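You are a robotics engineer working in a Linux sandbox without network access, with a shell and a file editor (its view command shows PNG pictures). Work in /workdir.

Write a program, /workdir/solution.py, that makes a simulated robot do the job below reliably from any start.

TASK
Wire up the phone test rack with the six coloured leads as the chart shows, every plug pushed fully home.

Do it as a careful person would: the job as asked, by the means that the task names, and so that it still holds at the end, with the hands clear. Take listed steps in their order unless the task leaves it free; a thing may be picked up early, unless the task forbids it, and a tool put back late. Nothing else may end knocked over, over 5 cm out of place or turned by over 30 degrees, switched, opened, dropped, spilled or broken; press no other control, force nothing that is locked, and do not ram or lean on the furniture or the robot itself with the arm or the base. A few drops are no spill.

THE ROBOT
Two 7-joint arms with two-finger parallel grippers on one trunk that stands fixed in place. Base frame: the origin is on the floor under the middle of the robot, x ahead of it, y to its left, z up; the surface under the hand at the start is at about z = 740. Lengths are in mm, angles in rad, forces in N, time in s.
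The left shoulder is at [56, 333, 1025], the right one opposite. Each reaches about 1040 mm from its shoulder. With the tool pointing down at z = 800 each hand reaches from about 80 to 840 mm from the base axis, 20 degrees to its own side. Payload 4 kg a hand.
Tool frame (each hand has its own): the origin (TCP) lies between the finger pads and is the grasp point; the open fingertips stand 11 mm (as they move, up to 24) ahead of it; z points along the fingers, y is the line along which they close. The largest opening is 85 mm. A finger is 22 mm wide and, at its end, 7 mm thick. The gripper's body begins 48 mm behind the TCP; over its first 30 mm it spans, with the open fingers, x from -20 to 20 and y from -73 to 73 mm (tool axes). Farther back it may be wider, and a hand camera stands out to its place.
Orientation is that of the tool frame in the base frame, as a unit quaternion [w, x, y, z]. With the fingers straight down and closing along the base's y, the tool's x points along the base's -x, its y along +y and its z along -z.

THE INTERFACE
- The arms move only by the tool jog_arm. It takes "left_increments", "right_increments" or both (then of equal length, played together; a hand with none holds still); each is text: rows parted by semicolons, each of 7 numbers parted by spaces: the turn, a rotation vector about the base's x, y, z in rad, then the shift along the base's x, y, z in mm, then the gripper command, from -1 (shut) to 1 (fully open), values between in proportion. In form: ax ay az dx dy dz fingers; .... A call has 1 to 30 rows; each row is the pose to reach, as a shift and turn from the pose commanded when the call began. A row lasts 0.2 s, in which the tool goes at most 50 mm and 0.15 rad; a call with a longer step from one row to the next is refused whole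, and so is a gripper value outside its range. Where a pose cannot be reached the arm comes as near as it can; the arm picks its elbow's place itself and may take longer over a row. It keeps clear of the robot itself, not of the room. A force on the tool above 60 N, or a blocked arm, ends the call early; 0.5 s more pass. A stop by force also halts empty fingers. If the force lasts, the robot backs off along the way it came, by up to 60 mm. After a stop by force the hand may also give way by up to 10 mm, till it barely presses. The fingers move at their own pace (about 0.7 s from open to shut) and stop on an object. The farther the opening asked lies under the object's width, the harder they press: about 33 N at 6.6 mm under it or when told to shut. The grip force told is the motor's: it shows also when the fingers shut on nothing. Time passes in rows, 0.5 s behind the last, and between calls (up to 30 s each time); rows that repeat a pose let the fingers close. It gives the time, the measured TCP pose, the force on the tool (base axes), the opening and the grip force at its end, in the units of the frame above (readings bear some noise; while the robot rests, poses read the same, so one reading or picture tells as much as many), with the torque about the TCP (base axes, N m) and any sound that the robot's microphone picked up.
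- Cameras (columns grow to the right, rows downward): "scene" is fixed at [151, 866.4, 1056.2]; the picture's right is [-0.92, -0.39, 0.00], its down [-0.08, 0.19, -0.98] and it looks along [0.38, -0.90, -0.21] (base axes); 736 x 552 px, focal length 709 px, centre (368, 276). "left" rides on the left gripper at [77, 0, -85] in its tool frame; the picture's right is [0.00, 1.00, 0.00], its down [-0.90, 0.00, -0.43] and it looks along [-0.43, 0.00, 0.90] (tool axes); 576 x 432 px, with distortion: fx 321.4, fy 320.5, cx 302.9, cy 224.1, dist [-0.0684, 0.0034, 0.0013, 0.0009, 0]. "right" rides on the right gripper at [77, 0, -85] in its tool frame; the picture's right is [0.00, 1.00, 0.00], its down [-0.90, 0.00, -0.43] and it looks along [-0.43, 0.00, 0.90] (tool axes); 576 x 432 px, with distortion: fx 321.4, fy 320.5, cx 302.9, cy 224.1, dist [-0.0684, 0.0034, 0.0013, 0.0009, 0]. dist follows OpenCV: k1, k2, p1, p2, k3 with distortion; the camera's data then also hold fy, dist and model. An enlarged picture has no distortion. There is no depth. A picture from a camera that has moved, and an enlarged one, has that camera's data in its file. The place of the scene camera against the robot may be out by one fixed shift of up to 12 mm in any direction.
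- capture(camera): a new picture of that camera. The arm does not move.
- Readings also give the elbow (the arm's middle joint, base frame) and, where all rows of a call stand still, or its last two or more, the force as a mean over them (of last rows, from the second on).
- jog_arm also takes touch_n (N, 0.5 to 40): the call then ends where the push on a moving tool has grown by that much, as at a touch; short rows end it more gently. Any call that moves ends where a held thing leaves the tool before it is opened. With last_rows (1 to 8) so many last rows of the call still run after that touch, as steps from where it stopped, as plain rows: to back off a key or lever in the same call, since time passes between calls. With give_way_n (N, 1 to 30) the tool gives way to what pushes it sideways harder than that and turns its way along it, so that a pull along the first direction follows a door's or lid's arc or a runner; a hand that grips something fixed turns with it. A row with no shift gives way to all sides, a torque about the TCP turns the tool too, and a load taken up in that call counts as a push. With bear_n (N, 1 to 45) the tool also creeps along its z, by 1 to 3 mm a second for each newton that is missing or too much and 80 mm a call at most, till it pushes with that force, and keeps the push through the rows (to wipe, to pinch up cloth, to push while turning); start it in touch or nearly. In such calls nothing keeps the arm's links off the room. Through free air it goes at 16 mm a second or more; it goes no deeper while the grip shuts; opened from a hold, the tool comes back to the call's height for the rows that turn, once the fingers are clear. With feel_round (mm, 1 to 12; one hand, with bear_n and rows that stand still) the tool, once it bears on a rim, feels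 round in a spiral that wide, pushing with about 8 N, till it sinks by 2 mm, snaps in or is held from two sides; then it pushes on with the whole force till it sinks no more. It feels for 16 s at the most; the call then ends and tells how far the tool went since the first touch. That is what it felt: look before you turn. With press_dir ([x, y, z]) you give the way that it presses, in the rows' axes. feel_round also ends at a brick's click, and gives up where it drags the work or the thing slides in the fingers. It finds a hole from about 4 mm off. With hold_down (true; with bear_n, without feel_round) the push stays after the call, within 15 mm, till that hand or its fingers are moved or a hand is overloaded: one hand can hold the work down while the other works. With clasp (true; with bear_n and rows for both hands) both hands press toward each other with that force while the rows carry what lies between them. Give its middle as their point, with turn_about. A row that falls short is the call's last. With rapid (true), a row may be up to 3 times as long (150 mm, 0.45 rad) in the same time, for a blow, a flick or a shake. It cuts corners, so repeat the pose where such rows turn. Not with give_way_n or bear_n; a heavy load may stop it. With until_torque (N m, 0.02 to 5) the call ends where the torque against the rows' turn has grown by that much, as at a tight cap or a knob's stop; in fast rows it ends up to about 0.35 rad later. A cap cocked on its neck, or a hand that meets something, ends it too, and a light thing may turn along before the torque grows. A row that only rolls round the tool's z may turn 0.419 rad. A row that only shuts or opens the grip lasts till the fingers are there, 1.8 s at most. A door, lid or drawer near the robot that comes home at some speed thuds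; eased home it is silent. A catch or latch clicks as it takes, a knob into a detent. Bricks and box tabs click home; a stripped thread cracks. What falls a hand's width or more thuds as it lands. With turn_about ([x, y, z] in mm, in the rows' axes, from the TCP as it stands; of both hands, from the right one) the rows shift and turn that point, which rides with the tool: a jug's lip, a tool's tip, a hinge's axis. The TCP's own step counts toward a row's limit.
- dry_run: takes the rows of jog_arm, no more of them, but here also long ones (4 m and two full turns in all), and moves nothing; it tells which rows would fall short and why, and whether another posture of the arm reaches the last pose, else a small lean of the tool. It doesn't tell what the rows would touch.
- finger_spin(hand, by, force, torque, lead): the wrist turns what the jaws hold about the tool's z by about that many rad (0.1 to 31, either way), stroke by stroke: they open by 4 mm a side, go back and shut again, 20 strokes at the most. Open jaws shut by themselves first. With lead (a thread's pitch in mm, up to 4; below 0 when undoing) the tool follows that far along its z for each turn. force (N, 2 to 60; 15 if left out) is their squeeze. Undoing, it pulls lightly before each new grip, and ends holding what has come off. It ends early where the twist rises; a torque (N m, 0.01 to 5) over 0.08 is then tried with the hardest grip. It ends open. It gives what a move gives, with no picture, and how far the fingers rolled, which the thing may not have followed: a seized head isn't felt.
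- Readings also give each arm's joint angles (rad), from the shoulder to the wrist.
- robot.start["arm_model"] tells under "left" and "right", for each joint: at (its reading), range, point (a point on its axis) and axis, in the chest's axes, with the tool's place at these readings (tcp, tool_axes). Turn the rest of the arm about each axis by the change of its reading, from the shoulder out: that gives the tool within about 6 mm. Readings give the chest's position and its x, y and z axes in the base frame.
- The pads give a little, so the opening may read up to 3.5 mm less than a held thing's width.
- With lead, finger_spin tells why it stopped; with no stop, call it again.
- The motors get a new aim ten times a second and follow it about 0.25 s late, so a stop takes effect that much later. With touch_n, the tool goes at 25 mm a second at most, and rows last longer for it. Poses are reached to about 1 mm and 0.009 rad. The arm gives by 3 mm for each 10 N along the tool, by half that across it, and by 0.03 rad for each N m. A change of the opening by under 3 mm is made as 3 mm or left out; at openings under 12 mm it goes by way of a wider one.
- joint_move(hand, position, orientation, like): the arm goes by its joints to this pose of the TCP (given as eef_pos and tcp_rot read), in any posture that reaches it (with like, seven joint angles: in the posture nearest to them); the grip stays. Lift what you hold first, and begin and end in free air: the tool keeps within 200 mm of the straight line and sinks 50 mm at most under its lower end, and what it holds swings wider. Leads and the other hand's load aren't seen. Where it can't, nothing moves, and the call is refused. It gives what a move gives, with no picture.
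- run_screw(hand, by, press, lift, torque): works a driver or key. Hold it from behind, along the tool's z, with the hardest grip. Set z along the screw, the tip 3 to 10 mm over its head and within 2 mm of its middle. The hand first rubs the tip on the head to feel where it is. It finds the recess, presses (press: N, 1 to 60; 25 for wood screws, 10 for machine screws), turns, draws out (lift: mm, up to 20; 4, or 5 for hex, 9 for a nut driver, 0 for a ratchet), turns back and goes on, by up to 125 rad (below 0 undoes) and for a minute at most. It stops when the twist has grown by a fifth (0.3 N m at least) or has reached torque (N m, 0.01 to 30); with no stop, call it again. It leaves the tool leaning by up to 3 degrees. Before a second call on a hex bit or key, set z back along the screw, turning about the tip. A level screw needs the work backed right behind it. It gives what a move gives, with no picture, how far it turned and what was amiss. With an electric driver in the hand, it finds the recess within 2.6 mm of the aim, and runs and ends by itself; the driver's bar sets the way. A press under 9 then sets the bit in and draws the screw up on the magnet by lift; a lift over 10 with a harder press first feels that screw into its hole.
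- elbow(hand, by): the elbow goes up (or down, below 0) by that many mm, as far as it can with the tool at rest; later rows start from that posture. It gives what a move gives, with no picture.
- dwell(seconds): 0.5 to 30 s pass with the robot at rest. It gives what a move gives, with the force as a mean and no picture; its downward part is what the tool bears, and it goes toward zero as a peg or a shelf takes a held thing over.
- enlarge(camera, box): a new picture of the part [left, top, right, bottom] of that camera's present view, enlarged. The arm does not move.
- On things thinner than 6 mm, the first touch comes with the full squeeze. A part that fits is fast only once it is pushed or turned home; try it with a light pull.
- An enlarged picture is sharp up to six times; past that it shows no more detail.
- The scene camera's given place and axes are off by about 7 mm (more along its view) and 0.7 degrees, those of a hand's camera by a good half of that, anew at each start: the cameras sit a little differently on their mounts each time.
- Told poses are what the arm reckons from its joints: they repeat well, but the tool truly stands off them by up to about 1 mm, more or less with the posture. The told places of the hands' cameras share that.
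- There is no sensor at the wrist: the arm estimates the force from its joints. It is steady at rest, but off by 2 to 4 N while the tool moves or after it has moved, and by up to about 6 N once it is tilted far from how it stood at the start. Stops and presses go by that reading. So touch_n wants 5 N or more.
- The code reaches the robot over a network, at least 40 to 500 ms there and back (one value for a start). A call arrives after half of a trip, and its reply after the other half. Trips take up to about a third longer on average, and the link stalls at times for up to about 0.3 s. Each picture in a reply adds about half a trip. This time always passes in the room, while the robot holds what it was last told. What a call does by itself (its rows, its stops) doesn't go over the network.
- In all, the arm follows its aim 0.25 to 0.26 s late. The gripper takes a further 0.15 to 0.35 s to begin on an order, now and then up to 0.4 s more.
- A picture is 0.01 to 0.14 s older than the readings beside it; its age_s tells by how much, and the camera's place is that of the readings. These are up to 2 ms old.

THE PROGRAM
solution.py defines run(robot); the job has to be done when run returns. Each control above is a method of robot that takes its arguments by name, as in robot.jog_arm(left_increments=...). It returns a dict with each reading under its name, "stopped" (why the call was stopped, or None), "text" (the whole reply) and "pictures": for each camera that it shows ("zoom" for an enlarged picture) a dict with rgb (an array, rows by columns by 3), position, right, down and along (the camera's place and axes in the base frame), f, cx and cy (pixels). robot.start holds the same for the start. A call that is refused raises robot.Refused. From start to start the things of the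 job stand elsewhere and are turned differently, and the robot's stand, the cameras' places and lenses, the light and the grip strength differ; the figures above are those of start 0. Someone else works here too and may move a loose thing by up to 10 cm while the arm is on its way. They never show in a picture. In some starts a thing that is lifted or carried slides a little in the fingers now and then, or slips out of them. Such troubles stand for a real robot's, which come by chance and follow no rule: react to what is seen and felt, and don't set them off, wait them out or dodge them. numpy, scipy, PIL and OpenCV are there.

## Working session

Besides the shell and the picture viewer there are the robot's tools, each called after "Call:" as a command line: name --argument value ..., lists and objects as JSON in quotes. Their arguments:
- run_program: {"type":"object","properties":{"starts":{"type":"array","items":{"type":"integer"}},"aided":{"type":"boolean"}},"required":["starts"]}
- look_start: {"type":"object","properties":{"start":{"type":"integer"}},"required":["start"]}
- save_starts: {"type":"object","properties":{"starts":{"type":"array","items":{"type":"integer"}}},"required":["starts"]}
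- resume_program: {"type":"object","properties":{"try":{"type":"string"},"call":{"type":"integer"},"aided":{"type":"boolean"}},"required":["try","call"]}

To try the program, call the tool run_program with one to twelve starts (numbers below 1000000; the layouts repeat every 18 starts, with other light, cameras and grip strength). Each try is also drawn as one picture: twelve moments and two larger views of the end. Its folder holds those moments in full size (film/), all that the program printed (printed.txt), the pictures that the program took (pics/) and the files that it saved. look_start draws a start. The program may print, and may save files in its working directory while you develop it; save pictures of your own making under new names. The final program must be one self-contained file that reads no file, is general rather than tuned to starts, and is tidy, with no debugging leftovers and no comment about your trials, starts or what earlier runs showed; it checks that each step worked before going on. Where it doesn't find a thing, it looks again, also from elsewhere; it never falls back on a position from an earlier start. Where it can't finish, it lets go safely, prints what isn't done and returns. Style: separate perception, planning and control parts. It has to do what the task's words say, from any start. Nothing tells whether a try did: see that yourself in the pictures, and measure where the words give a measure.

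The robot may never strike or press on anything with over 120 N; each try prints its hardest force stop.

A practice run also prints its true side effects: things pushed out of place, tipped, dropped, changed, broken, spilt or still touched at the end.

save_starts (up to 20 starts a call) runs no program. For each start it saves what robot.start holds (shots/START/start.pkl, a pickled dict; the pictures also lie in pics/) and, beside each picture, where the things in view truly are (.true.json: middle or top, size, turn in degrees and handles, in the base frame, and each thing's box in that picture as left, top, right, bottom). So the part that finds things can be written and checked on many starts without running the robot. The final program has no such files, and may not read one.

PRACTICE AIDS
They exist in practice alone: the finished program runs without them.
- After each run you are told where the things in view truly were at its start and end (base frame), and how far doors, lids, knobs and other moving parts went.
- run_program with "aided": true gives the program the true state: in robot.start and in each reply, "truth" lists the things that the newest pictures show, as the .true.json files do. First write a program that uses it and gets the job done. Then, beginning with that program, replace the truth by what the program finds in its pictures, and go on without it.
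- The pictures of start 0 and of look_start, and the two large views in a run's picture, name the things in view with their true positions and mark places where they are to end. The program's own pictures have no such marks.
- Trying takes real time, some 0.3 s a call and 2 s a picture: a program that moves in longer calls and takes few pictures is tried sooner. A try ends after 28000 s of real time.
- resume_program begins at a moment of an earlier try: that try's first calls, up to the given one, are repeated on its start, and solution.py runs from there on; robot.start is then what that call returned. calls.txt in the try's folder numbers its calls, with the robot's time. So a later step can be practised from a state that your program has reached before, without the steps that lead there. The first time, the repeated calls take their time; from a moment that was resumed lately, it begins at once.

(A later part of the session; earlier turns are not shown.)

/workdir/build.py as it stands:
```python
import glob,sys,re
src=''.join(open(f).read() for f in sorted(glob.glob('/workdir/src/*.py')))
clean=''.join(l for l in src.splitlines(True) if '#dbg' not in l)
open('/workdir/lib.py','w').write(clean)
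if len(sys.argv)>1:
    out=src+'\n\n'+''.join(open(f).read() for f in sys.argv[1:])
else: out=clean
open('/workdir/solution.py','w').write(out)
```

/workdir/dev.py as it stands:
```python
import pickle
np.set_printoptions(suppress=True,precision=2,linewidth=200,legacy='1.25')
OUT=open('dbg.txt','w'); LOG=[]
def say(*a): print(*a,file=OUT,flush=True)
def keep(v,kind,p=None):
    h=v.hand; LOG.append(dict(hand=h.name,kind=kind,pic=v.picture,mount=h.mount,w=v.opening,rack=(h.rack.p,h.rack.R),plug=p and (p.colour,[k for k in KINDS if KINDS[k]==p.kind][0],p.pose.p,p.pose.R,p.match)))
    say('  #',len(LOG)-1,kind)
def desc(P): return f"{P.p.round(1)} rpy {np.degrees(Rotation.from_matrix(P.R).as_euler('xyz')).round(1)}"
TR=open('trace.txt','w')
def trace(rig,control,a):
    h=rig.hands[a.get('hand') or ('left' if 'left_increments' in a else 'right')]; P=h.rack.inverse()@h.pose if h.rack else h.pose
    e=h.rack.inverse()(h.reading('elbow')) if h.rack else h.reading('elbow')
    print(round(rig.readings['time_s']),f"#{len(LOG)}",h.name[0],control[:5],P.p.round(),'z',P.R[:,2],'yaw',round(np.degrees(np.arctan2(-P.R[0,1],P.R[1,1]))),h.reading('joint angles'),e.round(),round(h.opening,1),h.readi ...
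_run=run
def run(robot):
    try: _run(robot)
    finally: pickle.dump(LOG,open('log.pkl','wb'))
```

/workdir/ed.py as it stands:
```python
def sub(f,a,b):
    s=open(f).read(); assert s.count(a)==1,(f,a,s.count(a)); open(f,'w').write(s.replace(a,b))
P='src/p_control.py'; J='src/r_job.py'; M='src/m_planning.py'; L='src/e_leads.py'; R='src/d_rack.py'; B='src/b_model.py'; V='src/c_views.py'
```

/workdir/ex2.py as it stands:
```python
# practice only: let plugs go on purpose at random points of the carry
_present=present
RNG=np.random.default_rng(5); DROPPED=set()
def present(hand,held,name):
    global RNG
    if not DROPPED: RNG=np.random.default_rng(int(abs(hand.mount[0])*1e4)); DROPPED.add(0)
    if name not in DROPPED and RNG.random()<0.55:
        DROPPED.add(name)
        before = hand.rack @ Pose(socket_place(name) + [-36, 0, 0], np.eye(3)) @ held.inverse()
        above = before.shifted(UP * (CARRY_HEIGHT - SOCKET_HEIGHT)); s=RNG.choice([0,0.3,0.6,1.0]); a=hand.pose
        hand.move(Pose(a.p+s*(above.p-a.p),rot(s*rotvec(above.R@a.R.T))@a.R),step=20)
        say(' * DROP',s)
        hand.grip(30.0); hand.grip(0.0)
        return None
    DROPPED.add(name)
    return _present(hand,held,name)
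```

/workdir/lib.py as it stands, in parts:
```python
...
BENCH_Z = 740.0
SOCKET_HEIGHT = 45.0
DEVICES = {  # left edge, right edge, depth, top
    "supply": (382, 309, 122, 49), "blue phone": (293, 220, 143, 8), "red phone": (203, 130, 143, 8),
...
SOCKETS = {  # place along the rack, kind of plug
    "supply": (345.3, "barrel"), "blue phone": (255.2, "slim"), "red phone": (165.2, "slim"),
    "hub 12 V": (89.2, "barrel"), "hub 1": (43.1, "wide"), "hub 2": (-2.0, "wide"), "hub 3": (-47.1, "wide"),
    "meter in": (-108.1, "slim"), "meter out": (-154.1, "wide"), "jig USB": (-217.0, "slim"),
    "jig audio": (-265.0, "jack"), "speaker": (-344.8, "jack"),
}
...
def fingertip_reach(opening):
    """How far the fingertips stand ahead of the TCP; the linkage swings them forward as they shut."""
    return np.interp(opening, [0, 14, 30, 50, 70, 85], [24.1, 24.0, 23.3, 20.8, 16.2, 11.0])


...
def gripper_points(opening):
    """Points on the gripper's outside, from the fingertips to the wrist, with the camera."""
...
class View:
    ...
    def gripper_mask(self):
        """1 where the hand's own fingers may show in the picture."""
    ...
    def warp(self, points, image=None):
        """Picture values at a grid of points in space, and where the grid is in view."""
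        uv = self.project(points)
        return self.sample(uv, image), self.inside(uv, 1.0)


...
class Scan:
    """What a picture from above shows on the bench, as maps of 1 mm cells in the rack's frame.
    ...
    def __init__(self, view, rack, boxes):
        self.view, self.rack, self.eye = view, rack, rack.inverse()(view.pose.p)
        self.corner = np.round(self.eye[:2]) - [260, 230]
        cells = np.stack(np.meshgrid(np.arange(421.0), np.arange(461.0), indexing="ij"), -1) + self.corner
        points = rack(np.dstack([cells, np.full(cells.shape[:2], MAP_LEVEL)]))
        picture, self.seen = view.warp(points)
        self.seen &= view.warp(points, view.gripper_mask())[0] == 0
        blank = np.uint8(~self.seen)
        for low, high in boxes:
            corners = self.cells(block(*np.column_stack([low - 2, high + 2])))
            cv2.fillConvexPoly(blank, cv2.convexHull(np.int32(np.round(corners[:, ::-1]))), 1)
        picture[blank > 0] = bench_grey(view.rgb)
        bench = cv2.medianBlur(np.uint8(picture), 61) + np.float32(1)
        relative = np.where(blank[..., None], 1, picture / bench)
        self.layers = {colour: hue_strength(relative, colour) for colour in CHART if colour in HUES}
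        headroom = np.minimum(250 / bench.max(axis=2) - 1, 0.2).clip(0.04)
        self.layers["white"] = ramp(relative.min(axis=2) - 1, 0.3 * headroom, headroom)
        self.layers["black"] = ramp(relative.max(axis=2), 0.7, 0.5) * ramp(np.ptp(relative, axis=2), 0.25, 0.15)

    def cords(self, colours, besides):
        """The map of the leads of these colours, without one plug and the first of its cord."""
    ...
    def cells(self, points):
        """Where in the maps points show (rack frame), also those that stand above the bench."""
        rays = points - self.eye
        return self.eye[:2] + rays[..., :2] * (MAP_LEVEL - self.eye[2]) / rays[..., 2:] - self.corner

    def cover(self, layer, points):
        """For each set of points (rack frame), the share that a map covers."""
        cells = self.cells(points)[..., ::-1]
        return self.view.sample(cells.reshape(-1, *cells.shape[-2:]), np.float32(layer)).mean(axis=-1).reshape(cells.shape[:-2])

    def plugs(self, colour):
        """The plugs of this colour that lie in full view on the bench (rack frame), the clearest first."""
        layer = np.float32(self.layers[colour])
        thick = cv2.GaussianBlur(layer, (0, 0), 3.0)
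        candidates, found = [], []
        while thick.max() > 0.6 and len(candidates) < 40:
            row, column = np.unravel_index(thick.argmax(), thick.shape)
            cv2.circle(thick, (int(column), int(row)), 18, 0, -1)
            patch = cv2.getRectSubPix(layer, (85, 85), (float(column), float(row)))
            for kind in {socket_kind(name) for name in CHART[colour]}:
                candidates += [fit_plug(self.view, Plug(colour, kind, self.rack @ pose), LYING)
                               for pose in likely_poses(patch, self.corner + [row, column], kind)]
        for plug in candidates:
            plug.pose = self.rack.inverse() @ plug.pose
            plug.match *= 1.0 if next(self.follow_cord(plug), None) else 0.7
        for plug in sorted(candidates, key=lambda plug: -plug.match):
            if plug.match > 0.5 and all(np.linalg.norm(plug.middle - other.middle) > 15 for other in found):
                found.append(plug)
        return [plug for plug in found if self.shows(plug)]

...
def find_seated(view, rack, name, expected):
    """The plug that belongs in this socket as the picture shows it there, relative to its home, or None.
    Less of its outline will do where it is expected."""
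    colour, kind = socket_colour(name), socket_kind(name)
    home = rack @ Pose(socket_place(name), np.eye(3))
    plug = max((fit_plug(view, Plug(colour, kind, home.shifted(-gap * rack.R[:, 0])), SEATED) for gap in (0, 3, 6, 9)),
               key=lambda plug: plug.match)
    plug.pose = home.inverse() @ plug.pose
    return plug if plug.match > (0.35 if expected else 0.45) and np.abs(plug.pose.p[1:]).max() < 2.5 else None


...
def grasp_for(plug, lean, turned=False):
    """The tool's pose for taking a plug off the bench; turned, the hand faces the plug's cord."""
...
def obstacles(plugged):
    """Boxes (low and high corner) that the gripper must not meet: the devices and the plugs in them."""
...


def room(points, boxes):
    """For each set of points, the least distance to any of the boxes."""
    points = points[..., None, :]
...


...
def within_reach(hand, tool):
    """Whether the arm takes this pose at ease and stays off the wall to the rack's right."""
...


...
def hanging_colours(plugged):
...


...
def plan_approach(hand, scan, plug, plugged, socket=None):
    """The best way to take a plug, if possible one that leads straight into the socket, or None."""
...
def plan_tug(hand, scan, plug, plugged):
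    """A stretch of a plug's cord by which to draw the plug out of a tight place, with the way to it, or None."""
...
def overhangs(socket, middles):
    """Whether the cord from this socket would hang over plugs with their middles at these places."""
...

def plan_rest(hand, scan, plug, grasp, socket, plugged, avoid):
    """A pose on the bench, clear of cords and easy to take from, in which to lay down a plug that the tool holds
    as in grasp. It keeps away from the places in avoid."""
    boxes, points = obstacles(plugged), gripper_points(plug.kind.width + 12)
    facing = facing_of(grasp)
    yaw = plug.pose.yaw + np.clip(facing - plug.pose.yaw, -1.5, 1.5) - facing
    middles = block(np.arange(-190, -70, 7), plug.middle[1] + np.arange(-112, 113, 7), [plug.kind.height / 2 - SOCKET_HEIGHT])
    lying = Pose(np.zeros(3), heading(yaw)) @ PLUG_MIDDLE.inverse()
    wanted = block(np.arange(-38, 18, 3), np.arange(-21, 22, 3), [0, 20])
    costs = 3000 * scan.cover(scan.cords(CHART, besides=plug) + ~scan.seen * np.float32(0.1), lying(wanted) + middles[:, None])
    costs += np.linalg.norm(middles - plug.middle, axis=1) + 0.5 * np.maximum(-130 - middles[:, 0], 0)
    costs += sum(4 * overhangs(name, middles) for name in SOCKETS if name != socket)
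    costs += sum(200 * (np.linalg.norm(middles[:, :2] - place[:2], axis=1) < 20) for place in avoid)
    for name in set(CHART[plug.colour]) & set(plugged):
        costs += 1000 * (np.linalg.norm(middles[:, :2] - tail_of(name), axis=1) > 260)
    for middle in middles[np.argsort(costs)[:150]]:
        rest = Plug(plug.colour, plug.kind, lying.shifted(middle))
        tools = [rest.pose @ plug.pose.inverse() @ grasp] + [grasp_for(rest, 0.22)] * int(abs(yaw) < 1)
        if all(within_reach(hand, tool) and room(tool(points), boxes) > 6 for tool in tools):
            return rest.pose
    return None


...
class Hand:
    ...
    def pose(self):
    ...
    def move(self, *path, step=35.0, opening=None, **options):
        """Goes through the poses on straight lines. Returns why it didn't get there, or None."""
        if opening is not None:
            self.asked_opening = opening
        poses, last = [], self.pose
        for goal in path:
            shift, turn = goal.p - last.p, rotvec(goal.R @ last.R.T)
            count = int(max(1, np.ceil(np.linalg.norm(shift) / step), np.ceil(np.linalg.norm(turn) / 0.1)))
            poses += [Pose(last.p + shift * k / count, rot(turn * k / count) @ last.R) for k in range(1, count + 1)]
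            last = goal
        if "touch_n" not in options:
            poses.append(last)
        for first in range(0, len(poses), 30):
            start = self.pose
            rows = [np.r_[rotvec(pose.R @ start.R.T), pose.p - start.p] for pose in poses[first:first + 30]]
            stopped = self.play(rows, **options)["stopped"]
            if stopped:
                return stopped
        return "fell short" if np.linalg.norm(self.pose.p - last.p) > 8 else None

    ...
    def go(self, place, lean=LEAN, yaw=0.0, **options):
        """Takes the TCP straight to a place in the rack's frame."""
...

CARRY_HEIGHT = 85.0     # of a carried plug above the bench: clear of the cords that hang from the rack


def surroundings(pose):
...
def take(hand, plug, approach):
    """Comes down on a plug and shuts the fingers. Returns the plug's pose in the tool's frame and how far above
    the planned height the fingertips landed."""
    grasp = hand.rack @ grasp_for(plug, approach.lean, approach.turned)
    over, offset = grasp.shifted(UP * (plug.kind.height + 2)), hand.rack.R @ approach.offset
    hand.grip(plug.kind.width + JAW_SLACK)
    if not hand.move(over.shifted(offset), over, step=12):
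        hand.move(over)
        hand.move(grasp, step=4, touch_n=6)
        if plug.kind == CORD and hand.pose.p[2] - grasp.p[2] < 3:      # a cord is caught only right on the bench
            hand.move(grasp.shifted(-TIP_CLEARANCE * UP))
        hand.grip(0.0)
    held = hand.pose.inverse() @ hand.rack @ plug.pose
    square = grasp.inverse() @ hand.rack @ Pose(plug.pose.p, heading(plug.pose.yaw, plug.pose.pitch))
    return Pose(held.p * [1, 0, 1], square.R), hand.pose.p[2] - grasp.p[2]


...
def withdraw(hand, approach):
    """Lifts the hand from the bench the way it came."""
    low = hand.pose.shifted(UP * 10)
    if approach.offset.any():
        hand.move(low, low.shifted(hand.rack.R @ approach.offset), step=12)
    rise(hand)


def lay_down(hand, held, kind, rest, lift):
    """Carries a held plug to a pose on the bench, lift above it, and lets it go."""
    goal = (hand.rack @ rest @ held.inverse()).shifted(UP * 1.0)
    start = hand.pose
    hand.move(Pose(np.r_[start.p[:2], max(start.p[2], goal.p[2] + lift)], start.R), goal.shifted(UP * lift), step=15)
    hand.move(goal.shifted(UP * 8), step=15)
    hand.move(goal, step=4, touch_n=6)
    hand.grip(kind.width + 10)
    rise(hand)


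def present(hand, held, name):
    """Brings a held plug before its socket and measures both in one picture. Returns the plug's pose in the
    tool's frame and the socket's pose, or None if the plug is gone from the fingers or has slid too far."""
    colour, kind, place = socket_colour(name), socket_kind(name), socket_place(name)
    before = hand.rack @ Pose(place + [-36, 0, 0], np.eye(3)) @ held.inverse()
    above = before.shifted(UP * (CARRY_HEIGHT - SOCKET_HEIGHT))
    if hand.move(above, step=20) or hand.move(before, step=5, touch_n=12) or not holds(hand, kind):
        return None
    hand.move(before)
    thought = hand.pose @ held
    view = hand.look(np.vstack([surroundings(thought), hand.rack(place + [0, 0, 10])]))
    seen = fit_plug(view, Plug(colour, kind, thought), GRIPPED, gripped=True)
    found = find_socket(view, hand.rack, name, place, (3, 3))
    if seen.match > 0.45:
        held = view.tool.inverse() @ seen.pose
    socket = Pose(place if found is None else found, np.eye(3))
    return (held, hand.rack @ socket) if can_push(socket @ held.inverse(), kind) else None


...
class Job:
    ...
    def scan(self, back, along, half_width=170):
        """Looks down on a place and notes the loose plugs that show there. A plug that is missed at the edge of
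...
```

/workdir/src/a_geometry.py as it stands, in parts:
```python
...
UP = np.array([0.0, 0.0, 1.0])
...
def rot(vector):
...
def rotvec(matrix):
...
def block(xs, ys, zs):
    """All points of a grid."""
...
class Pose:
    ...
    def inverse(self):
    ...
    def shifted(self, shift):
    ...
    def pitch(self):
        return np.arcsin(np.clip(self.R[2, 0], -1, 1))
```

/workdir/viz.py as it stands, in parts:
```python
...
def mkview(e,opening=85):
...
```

```bash
cd /workdir && python - <<'E'
from ed import *
sub(B,'''SOCKET_HEIGHT = 45.0
''','''BENCH_FRONT = -289.0
SOCKET_HEIGHT = 45.0
''')
sub(L,'''        self.seen &= view.warp(points, view.gripper_mask())[0] == 0
''','''        self.seen &= (view.warp(points, view.gripper_mask())[0] == 0) & (cells[..., 0] > BENCH_FRONT + 8)
''')
sub(L,'''len(candidates) < 40''','''len(candidates) < 60''')
sub(L,'''    return plug if plug.match > (0.35 if expected else 0.45) and np.abs(plug.pose.p[1:]).max() < 2.5 else None''',
'''    entered = plug.pose.p[0] > -kind.nose[0] and np.abs(plug.pose.p[1:]).max() < 2.5
    return plug if entered and plug.match > (0.35 if expected else 0.45) else None''')
sub(M,'''    """A pose on the bench, clear of cords and easy to take from, in which to lay down a plug that the tool holds
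    as in grasp. It keeps away from the places in avoid."""''','''    """A pose on the bench, clear of cords and easy to take from, in which to lay down a plug that the tool holds
    as in grasp. The way there crosses no hanging cord if it can, and it keeps away from the places in avoid."""''')
sub(M,'''    costs += sum(4 * overhangs(name, middles) for name in SOCKETS if name != socket)
''','''    tip = grasp([0, 0, fingertip_reach(plug.kind.width)])
    ways = middles + lying(plug.pose.inverse()(tip)) - tip
    fingers = tip + block((-11, 0, 11), (-14, -7, 0, 7, 14), (15, 40))
    swept = np.concatenate([fingers + share * ways[:, None] for share in np.linspace(0.1, 1, 10)], axis=1)
    costs += 150 * np.linalg.norm(ways, axis=1) * scan.cover(scan.cords(hanging_colours(plugged), besides=plug), swept)
    costs += sum(4 * overhangs(name, middles) for name in SOCKETS if name != socket)
''')
sub(M,'''        tools = [rest.pose @ plug.pose.inverse() @ grasp] + [grasp_for(rest, 0.22)] * int(abs(yaw) < 1)
        if all(within_reach(hand, tool) and room(tool(points), boxes) > 6 for tool in tools):
            return rest.pose
''','''        goal = rest.pose @ plug.pose.inverse() @ grasp
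        tools = [goal] + [grasp_for(rest, 0.22)] * int(abs(yaw) < 1)
        way = np.array([between(grasp, goal, share)(gripper_points(plug.kind.width)) + UP * 8 for share in np.arange(0.1, 1, 0.1)])
        if all(within_reach(hand, tool) and room(tool(points), boxes) > 6 for tool in tools) and room(way, boxes).min() > 1:
            return rest.pose
''')
sub('src/a_geometry.py','''        return np.arcsin(np.clip(self.R[2, 0], -1, 1))
''','''        return np.arcsin(np.clip(self.R[2, 0], -1, 1))


def between(start, goal, share):
    """The pose at this share of the straight way from start to goal."""
    return Pose(start.p + share * (goal.p - start.p), rot(share * rotvec(goal.R @ start.R.T)) @ start.R)
''')
sub(P,'''            poses += [Pose(last.p + shift * k / count, rot(turn * k / count) @ last.R) for k in range(1, count + 1)]
''','''            poses += [between(last, goal, k / count) for k in range(1, count + 1)]
''')
sub(P,'''    if not hand.move(over.shifted(offset), over, step=12):
''','''    if not hand.move(over.shifted(offset), over, step=12, touch_n=SNAG_FORCE):
''')
sub(P,'''        hand.move(low, low.shifted(hand.rack.R @ approach.offset), step=12)
''','''        hand.move(low, low.shifted(hand.rack.R @ approach.offset), step=12, touch_n=SNAG_FORCE)
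''')
sub(P,'''    """Carries a held plug to a pose on the bench, lift above it, and lets it go."""
    goal = (hand.rack @ rest @ held.inverse()).shifted(UP * 1.0)
    start = hand.pose
    hand.move(Pose(np.r_[start.p[:2], max(start.p[2], goal.p[2] + lift)], start.R), goal.shifted(UP * lift), step=15)
    hand.move(goal.shifted(UP * 8), step=15)
''','''    """Carries a held plug to a pose on the bench, lift above it, and lets it go; short of it, if something snags."""
    goal = (hand.rack @ rest @ held.inverse()).shifted(UP * 1.0)
    start = hand.pose.shifted(UP * max(0.0, goal.p[2] + lift - hand.pose.p[2]))
    if hand.move(start, goal.shifted(UP * lift), step=15, touch_n=SNAG_FORCE):
        hand.move(between(hand.pose, start, 0.3), step=10)
        goal = hand.pose.shifted(UP * (goal.p[2] - hand.pose.p[2]))
    hand.move(goal.shifted(UP * 8), step=15, touch_n=SNAG_FORCE)
''')
sub(P,'''CARRY_HEIGHT = 85.0     # of a carried plug above the bench: clear of the cords that hang from the rack
''','''CARRY_HEIGHT = 85.0     # of a carried plug above the bench: clear of the cords that hang from the rack
SNAG_FORCE = 12.0       # moves among the cords stop at this force
''')
sub(P,'''hand.move(before, step=5, touch_n=12)''','''hand.move(before, step=5, touch_n=SNAG_FORCE)''')
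E
python build.py dev.py ex2.py && cat > t18.py <<'E'
import pickle,sys,types
from viz import *
log=pickle.load(open('runs/023_start144/log.pkl','rb')); ims=[]
for i,plugged in ((59,[n for n in SOCKETS if n not in('hub 1','red phone')]),(66,[n for n in SOCKETS if n not in('hub 1',)])):
    e=log[i]; v=mkview(e); rack=Pose(*e['rack']); s=Scan(v,rack,obstacles(plugged)); hand=types.SimpleNamespace(rack=rack,name=e['hand'])
    p=s.plugs('blue')[0]; a=plan_approach(hand,s,p,plugged,'hub 1'); t=plan_tug(hand,s,p,plugged)
    g=grasp_for(p,a.lean,a.turned) if a else grasp_for(t[0],t[1].lean,t[1].turned)
    r=plan_rest(hand,s,p,g,'hub 1',plugged,[p.middle]); print(p.pose.p,a,t and t[1],r and r.p)
E
python t18.py
```

```text
[-37.52575236 108.19358199 -40.34465568] Approach(lean=0.3, turned=False, offset=array([4., 0., 0.]), direct=True) Approach(lean=0.0, turned=False, offset=array([ 0., 12.,  0.]), direct=False) [-59.         185.84091568 -40.4       ]
[-19.00252172 128.84157305 -40.38458671] None Approach(lean=0.6, turned=False, offset=array([-4., -8.,  0.]), direct=False) [-59.         133.94350244 -40.4       ]
```

Call:
run_program --starts '[144,152,155,157,159,160]'

```text
start 144: the program ran to its end; ended at 1003 s after 583 calls; force stops 0; side effects: none; picture: runs/024_start144/film.png
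truly, at the start (base frame, mm): black lead middle [426.0, 354.0, 742.0]; black barrel plug middle [527.0, 396.0, 745.0], turned -81.0 degrees; black barrel plug middle [535.0, 345.0, 745.0], turned -81.0 degrees; blue lead middle [410.0, 207.0, 742.0]; blue slim plug middle [504.0, 259.0, 744.0], turned -75.0 degrees; blue wide plug middle [519.0, 209.0, 744.0], turned -75.0 degrees; red lead middle [368.0, 119.0, 742.0]; red slim plug middle [470.0, 154.0, 744.0], turned -86.0 degrees; red wide plug middle [475.0, 102.0, 744.0], turned -86.0 degrees; white lead middle [379.0, 4.0, 742.0]; white wide plug middle [472.0, 60.0, 744.0], turned -71.0 degrees; white slim plug middle [487.0, 10.0, 744.0], turned -75.0 degrees; yellow lead middle [388.0, -67.0, 742.0]; yellow wide plug middle [493.0, -38.0, 744.0], turned -87.0 degrees; yellow slim plug middle [493.0, -90.0, 744.0], turned -89.0 degrees; green lead middle [362.0, -200.0, 742.0]
truly, at the end (base frame, mm): black lead middle [484.0, 299.0, 764.0]; black barrel plug middle [562.0, 432.0, 785.0], turned -89.0 degrees; black barrel plug middle [562.0, 176.0, 785.0], turned -90.0 degrees; blue lead middle [479.0, 253.0, 766.0]; blue slim plug middle [561.0, 342.0, 785.0], turned -90.0 degrees; blue wide plug middle [562.0, 130.0, 785.0], turned -90.0 degrees; red lead middle [466.0, 162.0, 763.0]; red slim plug middle [561.0, 252.0, 785.0], turned -89.0 degrees; red wide plug middle [562.0, 85.0, 785.0], turned -90.0 degrees; white lead middle [459.0, 8.0, 765.0]; white wide plug middle [562.0, 40.0, 785.0], turned -90.0 degrees; white slim plug middle [561.0, -21.0, 785.0], turned -90.0 degrees; yellow lead middle [459.0, -99.0, 764.0]; yellow wide plug middle [562.0, -67.0, 785.0], turned -90.0 degrees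; yellow slim plug middle [561.0, -130.0, 785.0], turned -90.0 degrees; green lead middle [459.0, -216.0, 764.0]
All twelve plugs are home.

start 152: the program ran to its end; ended at 840 s after 519 calls; force stops 0; side effects: none; picture: runs/024_start152/film.png
truly, at the start (base frame, mm): black lead middle [363.0, 267.0, 742.0]; black barrel plug middle [461.0, 314.0, 745.0], turned -78.0 degrees; black barrel plug middle [472.0, 263.0, 745.0], turned -78.0 degrees; blue lead middle [311.0, 115.0, 742.0]; blue slim plug middle [412.0, 152.0, 744.0], turned -84.0 degrees; blue wide plug middle [418.0, 100.0, 744.0], turned -84.0 degrees; red lead middle [427.0, 125.0, 744.0]; red slim plug middle [531.0, 147.0, 744.0], turned -93.0 degrees; red wide plug middle [530.0, 95.0, 744.0], turned -93.0 degrees; white lead middle [403.0, -58.0, 743.0]; white wide plug middle [504.0, -20.0, 744.0], turned -75.0 degrees; white slim plug middle [509.0, -57.0, 744.0], turned -78.0 degrees; yellow lead middle [415.0, -110.0, 742.0]; yellow wide plug middle [525.0, -123.0, 744.0], turned -106.0 degrees; yellow slim plug middle [503.0, -166.0, 744.0], turned -106.0 degrees; green lead middle [402.0, -336.0, 742.0]
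truly, at the end (base frame, mm): black lead middle [482.0, 253.0, 767.0]; black barrel plug middle [562.0, 382.0, 784.0], turned -90.0 degrees; black barrel plug middle [562.0, 126.0, 785.0], turned -90.0 degrees; blue lead middle [473.0, 185.0, 763.0]; blue slim plug middle [561.0, 292.0, 785.0], turned -90.0 degrees; blue wide plug middle [562.0, 80.0, 785.0], turned -90.0 degrees; red lead middle [466.0, 116.0, 761.0]; red slim plug middle [561.0, 202.0, 785.0], turned -90.0 degrees; red wide plug middle [562.0, 35.0, 785.0], turned -90.0 degrees; white lead middle [459.0, -42.0, 764.0]; white wide plug middle [562.0, -10.0, 785.0], turned -90.0 degrees; white slim plug middle [561.0, -71.0, 785.0], turned -90.0 degrees; yellow lead middle [459.0, -150.0, 764.0]; yellow wide plug middle [562.0, -117.0, 785.0], turned -90.0 degrees; yellow slim plug middle [561.0, -180.0, 785.0], turned -90.0 degrees; green lead middle [459.0, -269.0, 764.0]
All twelve plugs are home.

start 155: the program ran to its end; ended at 802 s after 542 calls; force stops 0; side effects: none; picture: runs/024_start155/film.png
truly, at the start (base frame, mm): black lead middle [315.0, 205.0, 742.0]; black barrel plug middle [423.0, 218.0, 745.0], turned -97.0 degrees; black barrel plug middle [417.0, 167.0, 745.0], turned -97.0 degrees; blue lead middle [411.0, 156.0, 743.0]; blue slim plug middle [519.0, 151.0, 744.0], turned -107.0 degrees; blue wide plug middle [505.0, 101.0, 744.0], turned -107.0 degrees; red lead middle [439.0, 40.0, 744.0]; red slim plug middle [547.0, 60.0, 744.0], turned -93.0 degrees; red wide plug middle [541.0, 9.0, 744.0], turned -92.0 degrees; white lead middle [367.0, -9.0, 743.0]; white wide plug middle [467.0, -48.0, 744.0], turned -123.0 degrees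; white slim plug middle [438.0, -91.0, 744.0], turned -126.0 degrees; yellow lead middle [357.0, -195.0, 742.0]; yellow wide plug middle [466.0, -188.0, 744.0], turned -100.0 degrees; yellow slim plug middle [455.0, -239.0, 744.0], turned -100.0 degrees; green lead middle [425.0, -372.0, 742.0]
truly, at the end (base frame, mm): black lead middle [482.0, 204.0, 768.0]; black barrel plug middle [562.0, 332.0, 785.0], turned -90.0 degrees; black barrel plug middle [561.0, 76.0, 785.0], turned -91.0 degrees; blue lead middle [473.0, 136.0, 763.0]; blue slim plug middle [561.0, 242.0, 785.0], turned -90.0 degrees; blue wide plug middle [562.0, 30.0, 785.0], turned -90.0 degrees; red lead middle [467.0, 54.0, 764.0]; red slim plug middle [561.0, 152.0, 785.0], turned -89.0 degrees; red wide plug middle [562.0, -15.0, 785.0], turned -89.0 degrees; white lead middle [468.0, -58.0, 765.0]; white wide plug middle [562.0, -59.0, 785.0], turned -90.0 degrees; white slim plug middle [561.0, -121.0, 785.0], turned -90.0 degrees; yellow lead middle [459.0, -196.0, 763.0]; yellow wide plug middle [562.0, -166.0, 785.0], turned -91.0 degrees; yellow slim plug middle [561.0, -230.0, 785.0], turned -91.0 degrees; green lead middle [459.0, -318.0, 764.0]
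All twelve plugs are home.

start 157: the program ran to its end; ended at 850 s after 484 calls; force stops 0; side effects: none; picture: runs/024_start157/film.png
truly, at the start (base frame, mm): black lead middle [380.0, 95.0, 743.0]; black barrel plug middle [490.0, 118.0, 745.0], turned -92.0 degrees; black barrel plug middle [483.0, 65.0, 745.0], turned -91.0 degrees; blue lead middle [449.0, 51.0, 742.0]; blue slim plug middle [556.0, 66.0, 744.0], turned -96.0 degrees; blue wide plug middle [552.0, 14.0, 744.0], turned -96.0 degrees; red lead middle [422.0, -56.0, 742.0]; red slim plug middle [530.0, -56.0, 744.0], turned -104.0 degrees; red wide plug middle [519.0, -107.0, 744.0], turned -104.0 degrees; white lead middle [442.0, -185.0, 742.0]; white wide plug middle [551.0, -180.0, 744.0], turned -101.0 degrees; white slim plug middle [540.0, -231.0, 744.0], turned -101.0 degrees; yellow lead middle [427.0, -363.0, 743.0]; yellow wide plug middle [513.0, -293.0, 744.0], turned -61.0 degrees; yellow slim plug middle [530.0, -341.0, 744.0], turned -65.0 degrees; green lead middle [409.0, -424.0, 743.0]
truly, at the end (base frame, mm): black lead middle [532.0, 103.0, 769.0]; black barrel plug middle [612.0, 232.0, 785.0], turned -90.0 degrees; black barrel plug middle [612.0, -24.0, 785.0], turned -91.0 degrees; blue lead middle [523.0, 38.0, 763.0]; blue slim plug middle [611.0, 142.0, 785.0], turned -90.0 degrees; blue wide plug middle [612.0, -70.0, 785.0], turned -90.0 degrees; red lead middle [515.0, -31.0, 764.0]; red slim plug middle [611.0, 52.0, 785.0], turned -89.0 degrees; red wide plug middle [612.0, -115.0, 785.0], turned -90.0 degrees; white lead middle [509.0, -191.0, 764.0]; white wide plug middle [612.0, -160.0, 785.0], turned -90.0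 degrees; white slim plug middle [611.0, -221.0, 785.0], turned -90.0 degrees; yellow lead middle [510.0, -310.0, 764.0]; yellow wide plug middle [612.0, -267.0, 785.0], turned -90.0 degrees; yellow slim plug middle [611.0, -330.0, 785.0], turned -90.0 degrees; green lead middle [514.0, -395.0, 767.0]
All twelve plugs are home.

start 159: the program ran to its end; ended at 953 s after 597 calls; force stops 0; side effects: none; picture: runs/024_start159/film.png
truly, at the start (base frame, mm): black lead middle [430.0, 238.0, 742.0]; black barrel plug middle [539.0, 242.0, 745.0], turned -102.0 degrees; black barrel plug middle [528.0, 191.0, 745.0], turned -102.0 degrees; blue lead middle [339.0, 7.0, 742.0]; blue slim plug middle [443.0, 35.0, 744.0], turned -89.0 degrees; blue wide plug middle [445.0, -17.0, 744.0], turned -89.0 degrees; red lead middle [450.0, -4.0, 743.0]; red slim plug middle [525.0, 71.0, 744.0], turned -105.0 degrees; red wide plug middle [512.0, 21.0, 744.0], turned -105.0 degrees; white lead middle [387.0, -121.0, 742.0]; white wide plug middle [495.0, -105.0, 744.0], turned -95.0 degrees; white slim plug middle [489.0, -157.0, 744.0], turned -95.0 degrees; yellow lead middle [416.0, -227.0, 743.0]; yellow wide plug middle [530.0, -208.0, 744.0], turned -92.0 degrees; yellow slim plug middle [510.0, -260.0, 744.0], turned -85.0 degrees; green lead middle [336.0, -276.0, 742.0]
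truly, at the end (base frame, mm): black lead middle [484.0, 154.0, 763.0]; black barrel plug middle [562.0, 282.0, 785.0], turned -89.0 degrees; black barrel plug middle [562.0, 26.0, 785.0], turned -90.0 degrees; blue lead middle [473.0, 82.0, 771.0]; blue slim plug middle [561.0, 192.0, 785.0], turned -89.0 degrees; blue wide plug middle [562.0, -20.0, 786.0], turned -90.0 degrees; red lead middle [428.0, 63.0, 753.0]; red slim plug middle [561.0, 102.0, 785.0], turned -90.0 degrees; red wide plug middle [412.0, -32.0, 744.0], turned 147.0 degrees; white lead middle [459.0, -142.0, 764.0]; white wide plug middle [562.0, -110.0, 785.0], turned -90.0 degrees; white slim plug middle [561.0, -171.0, 785.0], turned -90.0 degrees; yellow lead middle [463.0, -273.0, 766.0]; yellow wide plug middle [562.0, -217.0, 785.0], turned -89.0 degrees; yellow slim plug middle [561.0, -280.0, 785.0], turned -90.0 degrees; green lead middle [460.0, -357.0, 765.0]
Not done: red lead in hub 2

start 160: the program ran to its end; ended at 826 s after 468 calls; force stops 0; side effects: none; picture: runs/024_start160/film.png
truly, at the start (base frame, mm): black lead middle [259.0, 223.0, 742.0]; black barrel plug middle [359.0, 266.0, 745.0], turned -81.0 degrees; black barrel plug middle [367.0, 215.0, 745.0], turned -81.0 degrees; blue lead middle [372.0, 291.0, 743.0]; blue slim plug middle [479.0, 289.0, 744.0], turned -108.0 degrees; blue wide plug middle [464.0, 239.0, 744.0], turned -108.0 degrees; red lead middle [352.0, 91.0, 742.0]; red slim plug middle [452.0, 134.0, 744.0], turned -79.0 degrees; red wide plug middle [460.0, 85.0, 744.0], turned -83.0 degrees; white lead middle [319.0, 49.0, 743.0]; white wide plug middle [426.0, 21.0, 744.0], turned -117.0 degrees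; white slim plug middle [398.0, -23.0, 744.0], turned -119.0 degrees; yellow lead middle [303.0, -128.0, 742.0]; yellow wide plug middle [411.0, -113.0, 744.0], turned -96.0 degrees; yellow slim plug middle [404.0, -165.0, 744.0], turned -96.0 degrees; green lead middle [337.0, -291.0, 742.0]
truly, at the end (base frame, mm): black lead middle [432.0, 253.0, 766.0]; black barrel plug middle [512.0, 382.0, 785.0], turned -90.0 degrees; black barrel plug middle [512.0, 126.0, 785.0], turned -90.0 degrees; blue lead middle [423.0, 185.0, 764.0]; blue slim plug middle [511.0, 292.0, 785.0], turned -90.0 degrees; blue wide plug middle [512.0, 80.0, 785.0], turned -90.0 degrees; red lead middle [416.0, 118.0, 763.0]; red slim plug middle [511.0, 202.0, 785.0], turned -90.0 degrees; red wide plug middle [512.0, 35.0, 785.0], turned -90.0 degrees; white lead middle [409.0, -42.0, 765.0]; white wide plug middle [512.0, -10.0, 785.0], turned -90.0 degrees; white slim plug middle [511.0, -71.0, 785.0], turned -90.0 degrees; yellow lead middle [409.0, -150.0, 764.0]; yellow wide plug middle [512.0, -117.0, 785.0], turned -90.0 degrees; yellow slim plug middle [511.0, -180.0, 785.0], turned -90.0 degrees; green lead middle [409.0, -269.0, 764.0]
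All twelve plugs are home.
```

```bash
cd /workdir && ls && ls runs | tail -30 && wc -l src/*.py && python odd.py 024 | tail -80
```

```text
base0.py
brief.py
build.py
cal.pkl
close.pkl
dev.py
dev_a.py
dev_cal.py
dev_sur.py
ed.py
ex1.py
ex2.py
gaps.py
keep
lib.py
lib_old.py
mont.py
mounts.pkl
odd.py
pick.py
pics
pushes.py
runs
shots
show.py
solution.py
src
start0
t1.py
t10.py
t11.py
t12.py
t13.py
t14.py
t15.py
t16.py
t17.py
t18.py
t2.py
t3.py
t4.py
t5.py
t6.py
t7.py
t8.py
t9.py
v
viz.py
020_start124
020_start125
021_start117
021_start121
021_start124
021_start127
021_start130
021_start131
022_start126
022_start128
022_start129
022_start132
022_start133
022_start134
022_start135
022_start136
022_start137
022_start138
022_start140
022_start141
023_start144
023_start145
023_start147
023_start149
024_start144
024_start152
024_start155
024_start157
024_start159
024_start160
   81 src/a_geometry.py
  124 src/b_model.py
   85 src/c_views.py
  143 src/d_rack.py
  223 src/e_leads.py
  207 src/m_planning.py
  380 src/p_control.py
  235 src/r_job.py
 1478 total
== 024_start144
green speaker 1.0 [ -91.6 -295.9 -40.5] [-0.1 -0.3 8.2] 95.0 r | n5:1.0 t8.7/-0.02 * DROP 0.6 s6 s7
yellow jig USB 1.0 [ -67.6 -176.6 -40.8] [ 0.1 -0.2 0.5] 162.4 r | n11:0.99 t12.5/0.31 * DROP 0.0 !thud None s12
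red hub 2 1.0 [-87.2 15.9 -40.4] [ 0.1 -0.2 4.5] 245.6 l | n18:0.99 t16.0/0.08 * DROP 0.0 !thud None s19
yellow meter out 1.0 [ -67.8 -121.4 -40.4] [ 0.1 -0.1 19.8] 312.8 r | n23:0.98 t16.0/-0.1 * DROP 0.3 !thud None s24
white meter in 0.88 [-74.1 -72.9 -40.9] [ 0.2 -0. 14.8] 381.0 r | n28:1.0 t12.5/1.11 * DROP 0.3 !thud None s29
white hub 3 0.86 [-90.5 -21.5 -40.5] [-0.1 -0.1 24.8] 450.3 l | n33:1.0 t16.0/0.08 * DROP 0.0 !thud None s34
black supply 1.0 [-35.7 310.8 -39.6] [ 0.1 -0.3 8.9] 517.9 l | n38:0.96 t10.6/0.07 * DROP 1.0 !thud None s39
red red phone 1.0 [-89.5 71.1 -40.8] [-0. -0.1 18.5] 585.7 l | n43:1.0 t12.5/0.08 * DROP 1.0 s44
blue hub 1 1.0 [-43.9 125.2 -40.4] [-0.1 -0.1 14.9] 612.6 l | off[8, -8] n45:0.98 t16.0/2.78 ASIDE [-59. 52.3 -40.4] rpy [0. 0. 0.] s46 s47 s48
black hub 12 V 1.0 [-26.2 258.4 -39.6] [-0. -0.2 -7.7] 647.4 l | lean0.0 INDIRECT n49:0.98 t10.6/0.05 ASIDE [-59. 238.9 -39.5] rpy [0. 0. 0.] s50
blue hub 1 0.99 [-60.2 52.4 -40.4] [ 0. -0.2 -2.3] 672.3 l | n51:1.0 t16.0/0.08 * DROP 0.0 !thud None s52
blue hub 1 1.0 [-41.9 56.5 -40.4] [ -0.7 -0.2 -66.8] 861.7 l |NOAPPROACH * TUG [-80. 134. -43.] 0.0 False [20. -4. 0.] t0.0/3.54 s65
blue hub 1 0.82 [-47.2 72.1 -40.4] [ 0.1 -0. -59.8] 885.0 l |NOAPPROACH * TUG [-88. 137. -43.] 0.0 False [28. -8. 0.] t0.0/-0.26 s66
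blue hub 1 0.79 [-65.4 81.1 -40.5] [ 0.1 0.5 -61.5] 910.0 l | off[-12, -16] n67:0.81 t0.0/8.78 s68
== 024_start152
green jig audio 0.97 [ -67.2 -313. -40.5] [ 0. -0.2 17.3] 87.4 r | n5:1.0 t8.9/-0.18 * DROP 0.3 s6 s7
yellow meter out 1.0 [ -35.4 -161.3 -40.2] [-0. -0.6 -2.5] 196.2 r | n14:1.0 t15.9/-0.16 * DROP 0.0 !thud None s15
white hub 3 1.0 [-58.2 -54.1 -40.3] [-0.1 -0.2 14.7] 262.3 r | n19:1.0 t15.9/0.44 * DROP 0.0 !thud None s20
red hub 2 1.0 [-32.2 58.4 -40.4] [-0. -0.7 -3.1] 332.4 l | n24:1.0 t15.9/0.35 * DROP 0.0 !thud None s25
black supply 1.0 [-100.3 279.8 -39.6] [ 0. -0.2 12. ] 439.0 l | n32:0.99 t10.7/0.25 * DROP 1.0 !thud None s33 s34
black hub 12 V 1.0 [-81.4 218.5 -39.6] [ -0.2 -0.2 -38. ] 597.9 l | n44:1.0 t10.7/0.05 * DROP 0.0 !thud None s45 s46
blue blue phone 1.0 [-145.4 142. -40.9] [-0.1 -0. 63.9] 629.1 l | off[-12, 4] n47:0.97 t12.6/1.06 * DROP 0.6 !thud None s48 s49
blue blue phone 1.0 [-46.8 202.4 -40.9] [-0.2 -0.1 40.5] 661.4 l |NOAPPROACH * TUG [-75. 179. -43.] 0.3 False [0. 8. 0.] t3.0/-0.06 ASIDE [-66. 187.6 -40.8] rpy [0. 0. 0.] s50
== 024_start155
 left calibrated 11 0.77 s0 s1 right calibrated 12 0.19 s2 s3 s4
green jig audio 1.0 [ -56. -279.3 -40.6] [-0. -0.1 20.2] 117.9 r | n8:1.0 t8.9/0.1 * DROP 0.0 !thud None s9
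yellow jig USB 1.0 [-106.6 -228.1 -40.9] [ 0.1 -0.1 -10.3] 141.4 r | n10:1.0 t12.4/0.42 * DROP 0.3 !thud None s11
white meter in 1.0 [-126.7 -85.5 -41. ] [ -0.1 -0.1 -35.9] 199.6 r | off[0, 4] n16:1.0 t12.4/0.12 * DROP 0.0 !thud None s17
blue blue phone 1.0 [-42.1 160.8 -40.9] [ 0. -0. -16.8] 301.5 l | n24:1.0 t12.4/0.04 h0.87 e1.2 nosnap@45(4.1) [26 blue phone 0.24 -8.3] s27
red red phone 1.0 [-13.4 73. -40.9] [ 0.2 -0.1 -3.2] 345.8 l | n28:1.0 t12.4/-0.16 * DROP 1.0 !thud None s29 s30
red hub 2 1.0 [-19.7 22.1 -40.4] [-0.1 0. -2.1] 409.0 r | n34:1.0 t15.9/0.32 * DROP 0.6 !thud None s35
black supply 0.99 [-139.2 230. -39.6] [-0.1 0.1 -6.8] 555.8 l | n47:0.99 t10.8/-0.27 * DROP 0.6 !thud None s48
black hub 12 V 1.0 [-140.4 169.7 -39.6] [ -0.1 -0.1 -45. ] 616.2 l | off[-4, 4] n52:0.98 t10.8/0.03 * DROP 0.6 s53
blue blue phone 0.99 [-12. 243.7 -40.9] [-0.3 0. 39.9] 642.0 l |NOAPPROACH * TUG [-48. 214. -43.] 0.3 False [0. 0. 0.] t1.6/-0.08 ASIDE [-59. 229. -40.8] rpy [0. 0. 0.] s54
black hub 12 V 0.96 [-65.3 112.8 -39.6] [ 0. 0.4 -25.6] 666.6 l | off[4, -4] n55:0.63 t10.8/1.03 h0.33 e3.6 SNAP@45(3.1) s57
== 024_start157
yellow jig USB 0.98 [ -73.1 -210.7 -40.9] [ 0. -0.1 43.3] 172.2 r | n11:1.0 t12.5/-0.22 * DROP 0.3 !thud None s12
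white hub 3 0.87 [-61.2 -69.5 -40.4] [ -0. -0.1 -10. ] 290.6 r | n20:1.0 t16.1/0.47 * DROP 0.3 !thud None s21
red hub 2 1.0 [-93.4 2.6 -40.4] [ -0.1 -0. -14.4] 318.0 r | n22:1.0 t16.1/0.17 * DROP 0.0 s23
black supply 1.0 [-122.3 229.6 -39.6] [-0. -0. -2.] 433.9 l | n30:0.99 t10.8/0.17 * DROP 1.0 !thud None s31
red red phone 0.98 [-77.2 58. -40.9] [-0.1 0.1 7.2] 567.4 l | n40:1.0 t12.5/0.38 * DROP 1.0 s41
blue hub 1 0.85 [-59.7 123.5 -40.5] [ 0.5 0.1 -17.1] 599.0 r | off[16, -20] n42:0.88 t16.1/1.87 ASIDE [-66. 50.4 -40.4] rpy [0. 0. 0.] s43
black hub 12 V 0.96 [-125.3 152. -39.6] [ -0. 0.1 -56.3] 711.1 l | off[20, 8] n50:0.97 t10.8/2.87 ASIDE [-80. 184.2 -39.5] rpy [0. 0. 0.] s51
== 024_start159
green speaker 1.0 [-123.5 -238.7 -40.5] [ 0. -0.2 2.3] 79.6 r | n5:1.0 t8.9/0.3 * DROP 0.3 !thud None s6 s7
yellow meter out 1.0 [ -31.6 -144.2 -40.4] [ 0.6 -0.5 30.7] 227.7 r | n17:0.98 t15.9/0.82 * DROP 0.0 !thud None s18 s19
white meter in 0.9 [-71.8 -95.1 -41. ] [ 0.1 -0. -6.1] 255.9 r | n20:1.0 t12.4/0.42 * DROP 1.0 !thud None s21
red hub 2 0.97 [-49.4 79.9 -40.5] [ 0. -0. -15.7] 281.6 r | n22:1.0 t15.9/0.22 * DROP 0.0 s23
black supply 1.0 [-23.7 302. -39.6] [ -0.2 -0.3 -12. ] 428.8 l | n33:0.98 t10.8/-0.26 * DROP 0.6 !thud None s34 s35
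blue hub 1 0.98 [-116.6 45.5 -40.5] [ 0. -0. 1.] 502.6 r | off[0, -36] n40:0.84 t15.9/2.32 ASIDE [-80. -3.3 -40.4] rpy [0. 0. 0.] s41
blue hub 1 0.95 [-80.8 8.5 -40.4] [-0.3 -0.1 0.6] 529.3 r | off[0, -32] n42:0.49 t16.7/1.32 h0.41 e2.4 nosnap@45(2.7) [44 hub 1 0.13 -0.8] s45
black hub 12 V 1.0 [-34.8 250.8 -39.6] [ -0.1 -0. -17.8] 619.0 l | n49:0.96 t10.8/0.14 * DROP 0.6 s50 s51
blue blue phone 0.99 [-117.1 102.4 -40.9] [ 0.1 -0.1 27.9] 647.2 l | n52:0.98 t12.4/0.15 * DROP 0.3 s53 s54
red hub 2 1.0 [-39.4 40.2 -40.5] [ 1.9 -0.6 -69.4] 721.9 r |NOAPPROACH s59
red hub 2 1.0 [-39.4 40.2 -40.5] [ 2. -0.5 -69.3] 723.7 r |NOAPPROACH s60
red hub 2 1.0 [-39.5 40.4 -40.5] [ 2. -0.5 -69.3] 725.6 r |NOAPPROACH s61
red hub 2 1.0 [-39.4 40.5 -40.5] [ 1.9 -0.6 -69.2] 727.7 r |NOAPPROACH s62
red hub 2 1.0 [-39.4 40.1 -40.5] [ 1.7 -0.7 -69.3] 729.8 r |NOAPPROACH s63
red hub 2 1.0 [-39.3 40. -40.5] [ 1.9 -0.7 -69.2] 731.6 r |NOAPPROACH s64
red hub 2 1.0 [-39.3 40.4 -40.5] [ 2. -0.7 -69.3] 733.5 r |NOAPPROACH s65
red hub 2 1.0 [-39.5 40.1 -40.5] [ 2. -0.6 -69.4] 735.5 r |NOAPPROACH s66
red hub 2 1.0 [-39.2 40.4 -40.5] [ 1.9 -0.8 -69.2] 737.5 r |NOAPPROACH s67
blue hub 1 0.96 [-10. 45.3 -40.5] [ 1.5 -0. -36.7] 739.7 r | lean0.6 off[0, 20] INDIRECT n68:0.79 !None  the held thing left the tool; the commanded  t0.0/7.57 s69
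blue hub 1 0.97 [-13.1 36.5 -40.6] [ 2.4 0. -38.2] 762.3 r | lean0.6 off[0, 16] INDIRECT * TUG [-80. 91. -43.] 0.0 False [20. 8. 0.] t0.0/-1.52 s70
blue hub 1 0.96 [-23.8 41. -40.6] [ 2.1 0. -31.2] 785.0 r | off[4, 12] n71:0.98 t0.0/7.72 s72
blue hub 1 0.97 [-23.7 41.3 -40.6] [ 2.2 0. -33.5] 806.2 r | off[4, 12] * TUG [-87. 84. -43.] 0.0 False [20. 8. 0.] t2.4/0.88 ASIDE [-122. 69. -40.4] rpy [0. 0. 0.] s73
blue hub 1 1.0 [-175.6 54. -40.5] [ -0. -0. -57.9] 887.2 r | off[-12, -8] n78:0.94 t15.9/0.72 h0.95 e4.1 SNAP@21(1.5) [83 hub 12 V 0.78 1.] [85 hub 2 0.0 0.] [86 hub 3 0.61 -0.2]
== 024_start160
green speaker 0.85 [ -65. -329.5 -40.5] [ 0. -0.2 11.7] 87.0 r | n5:1.0 t8.7/-0.38 * DROP 1.0 !thud None s6
green jig audio 0.98 [ -75.7 -273.8 -40.6] [-0. -0.1 26.4] 116.1 r | n7:1.0 t8.7/0.32 * DROP 1.0 !thud None s8
white hub 3 0.86 [-78.5 -9.1 -40.5] [-0.2 -0. 30.1] 368.6 l | n26:1.0 t16.0/0.28 * DROP 0.0 s27
blue blue phone 1.0 [-32.3 248. -40.8] [ 0. -0.2 -18.3] 439.2 l | n31:1.0 t12.3/0.19 * DROP 1.0 !thud None s32
black hub 12 V 0.98 [-144.3 178.9 -39.6] [ 0.1 -0.2 11.4] 602.6 l | off[12, 24] n42:1.0 t10.9/-0.42 * DROP 0.3 !thud None s43
black supply 1.0 [-146.5 241.1 -39.6] [ 0. -0.3 33.3] 634.4 l | n44:0.98 t10.9/0.18 * DROP 0.6 !thud None s45
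```

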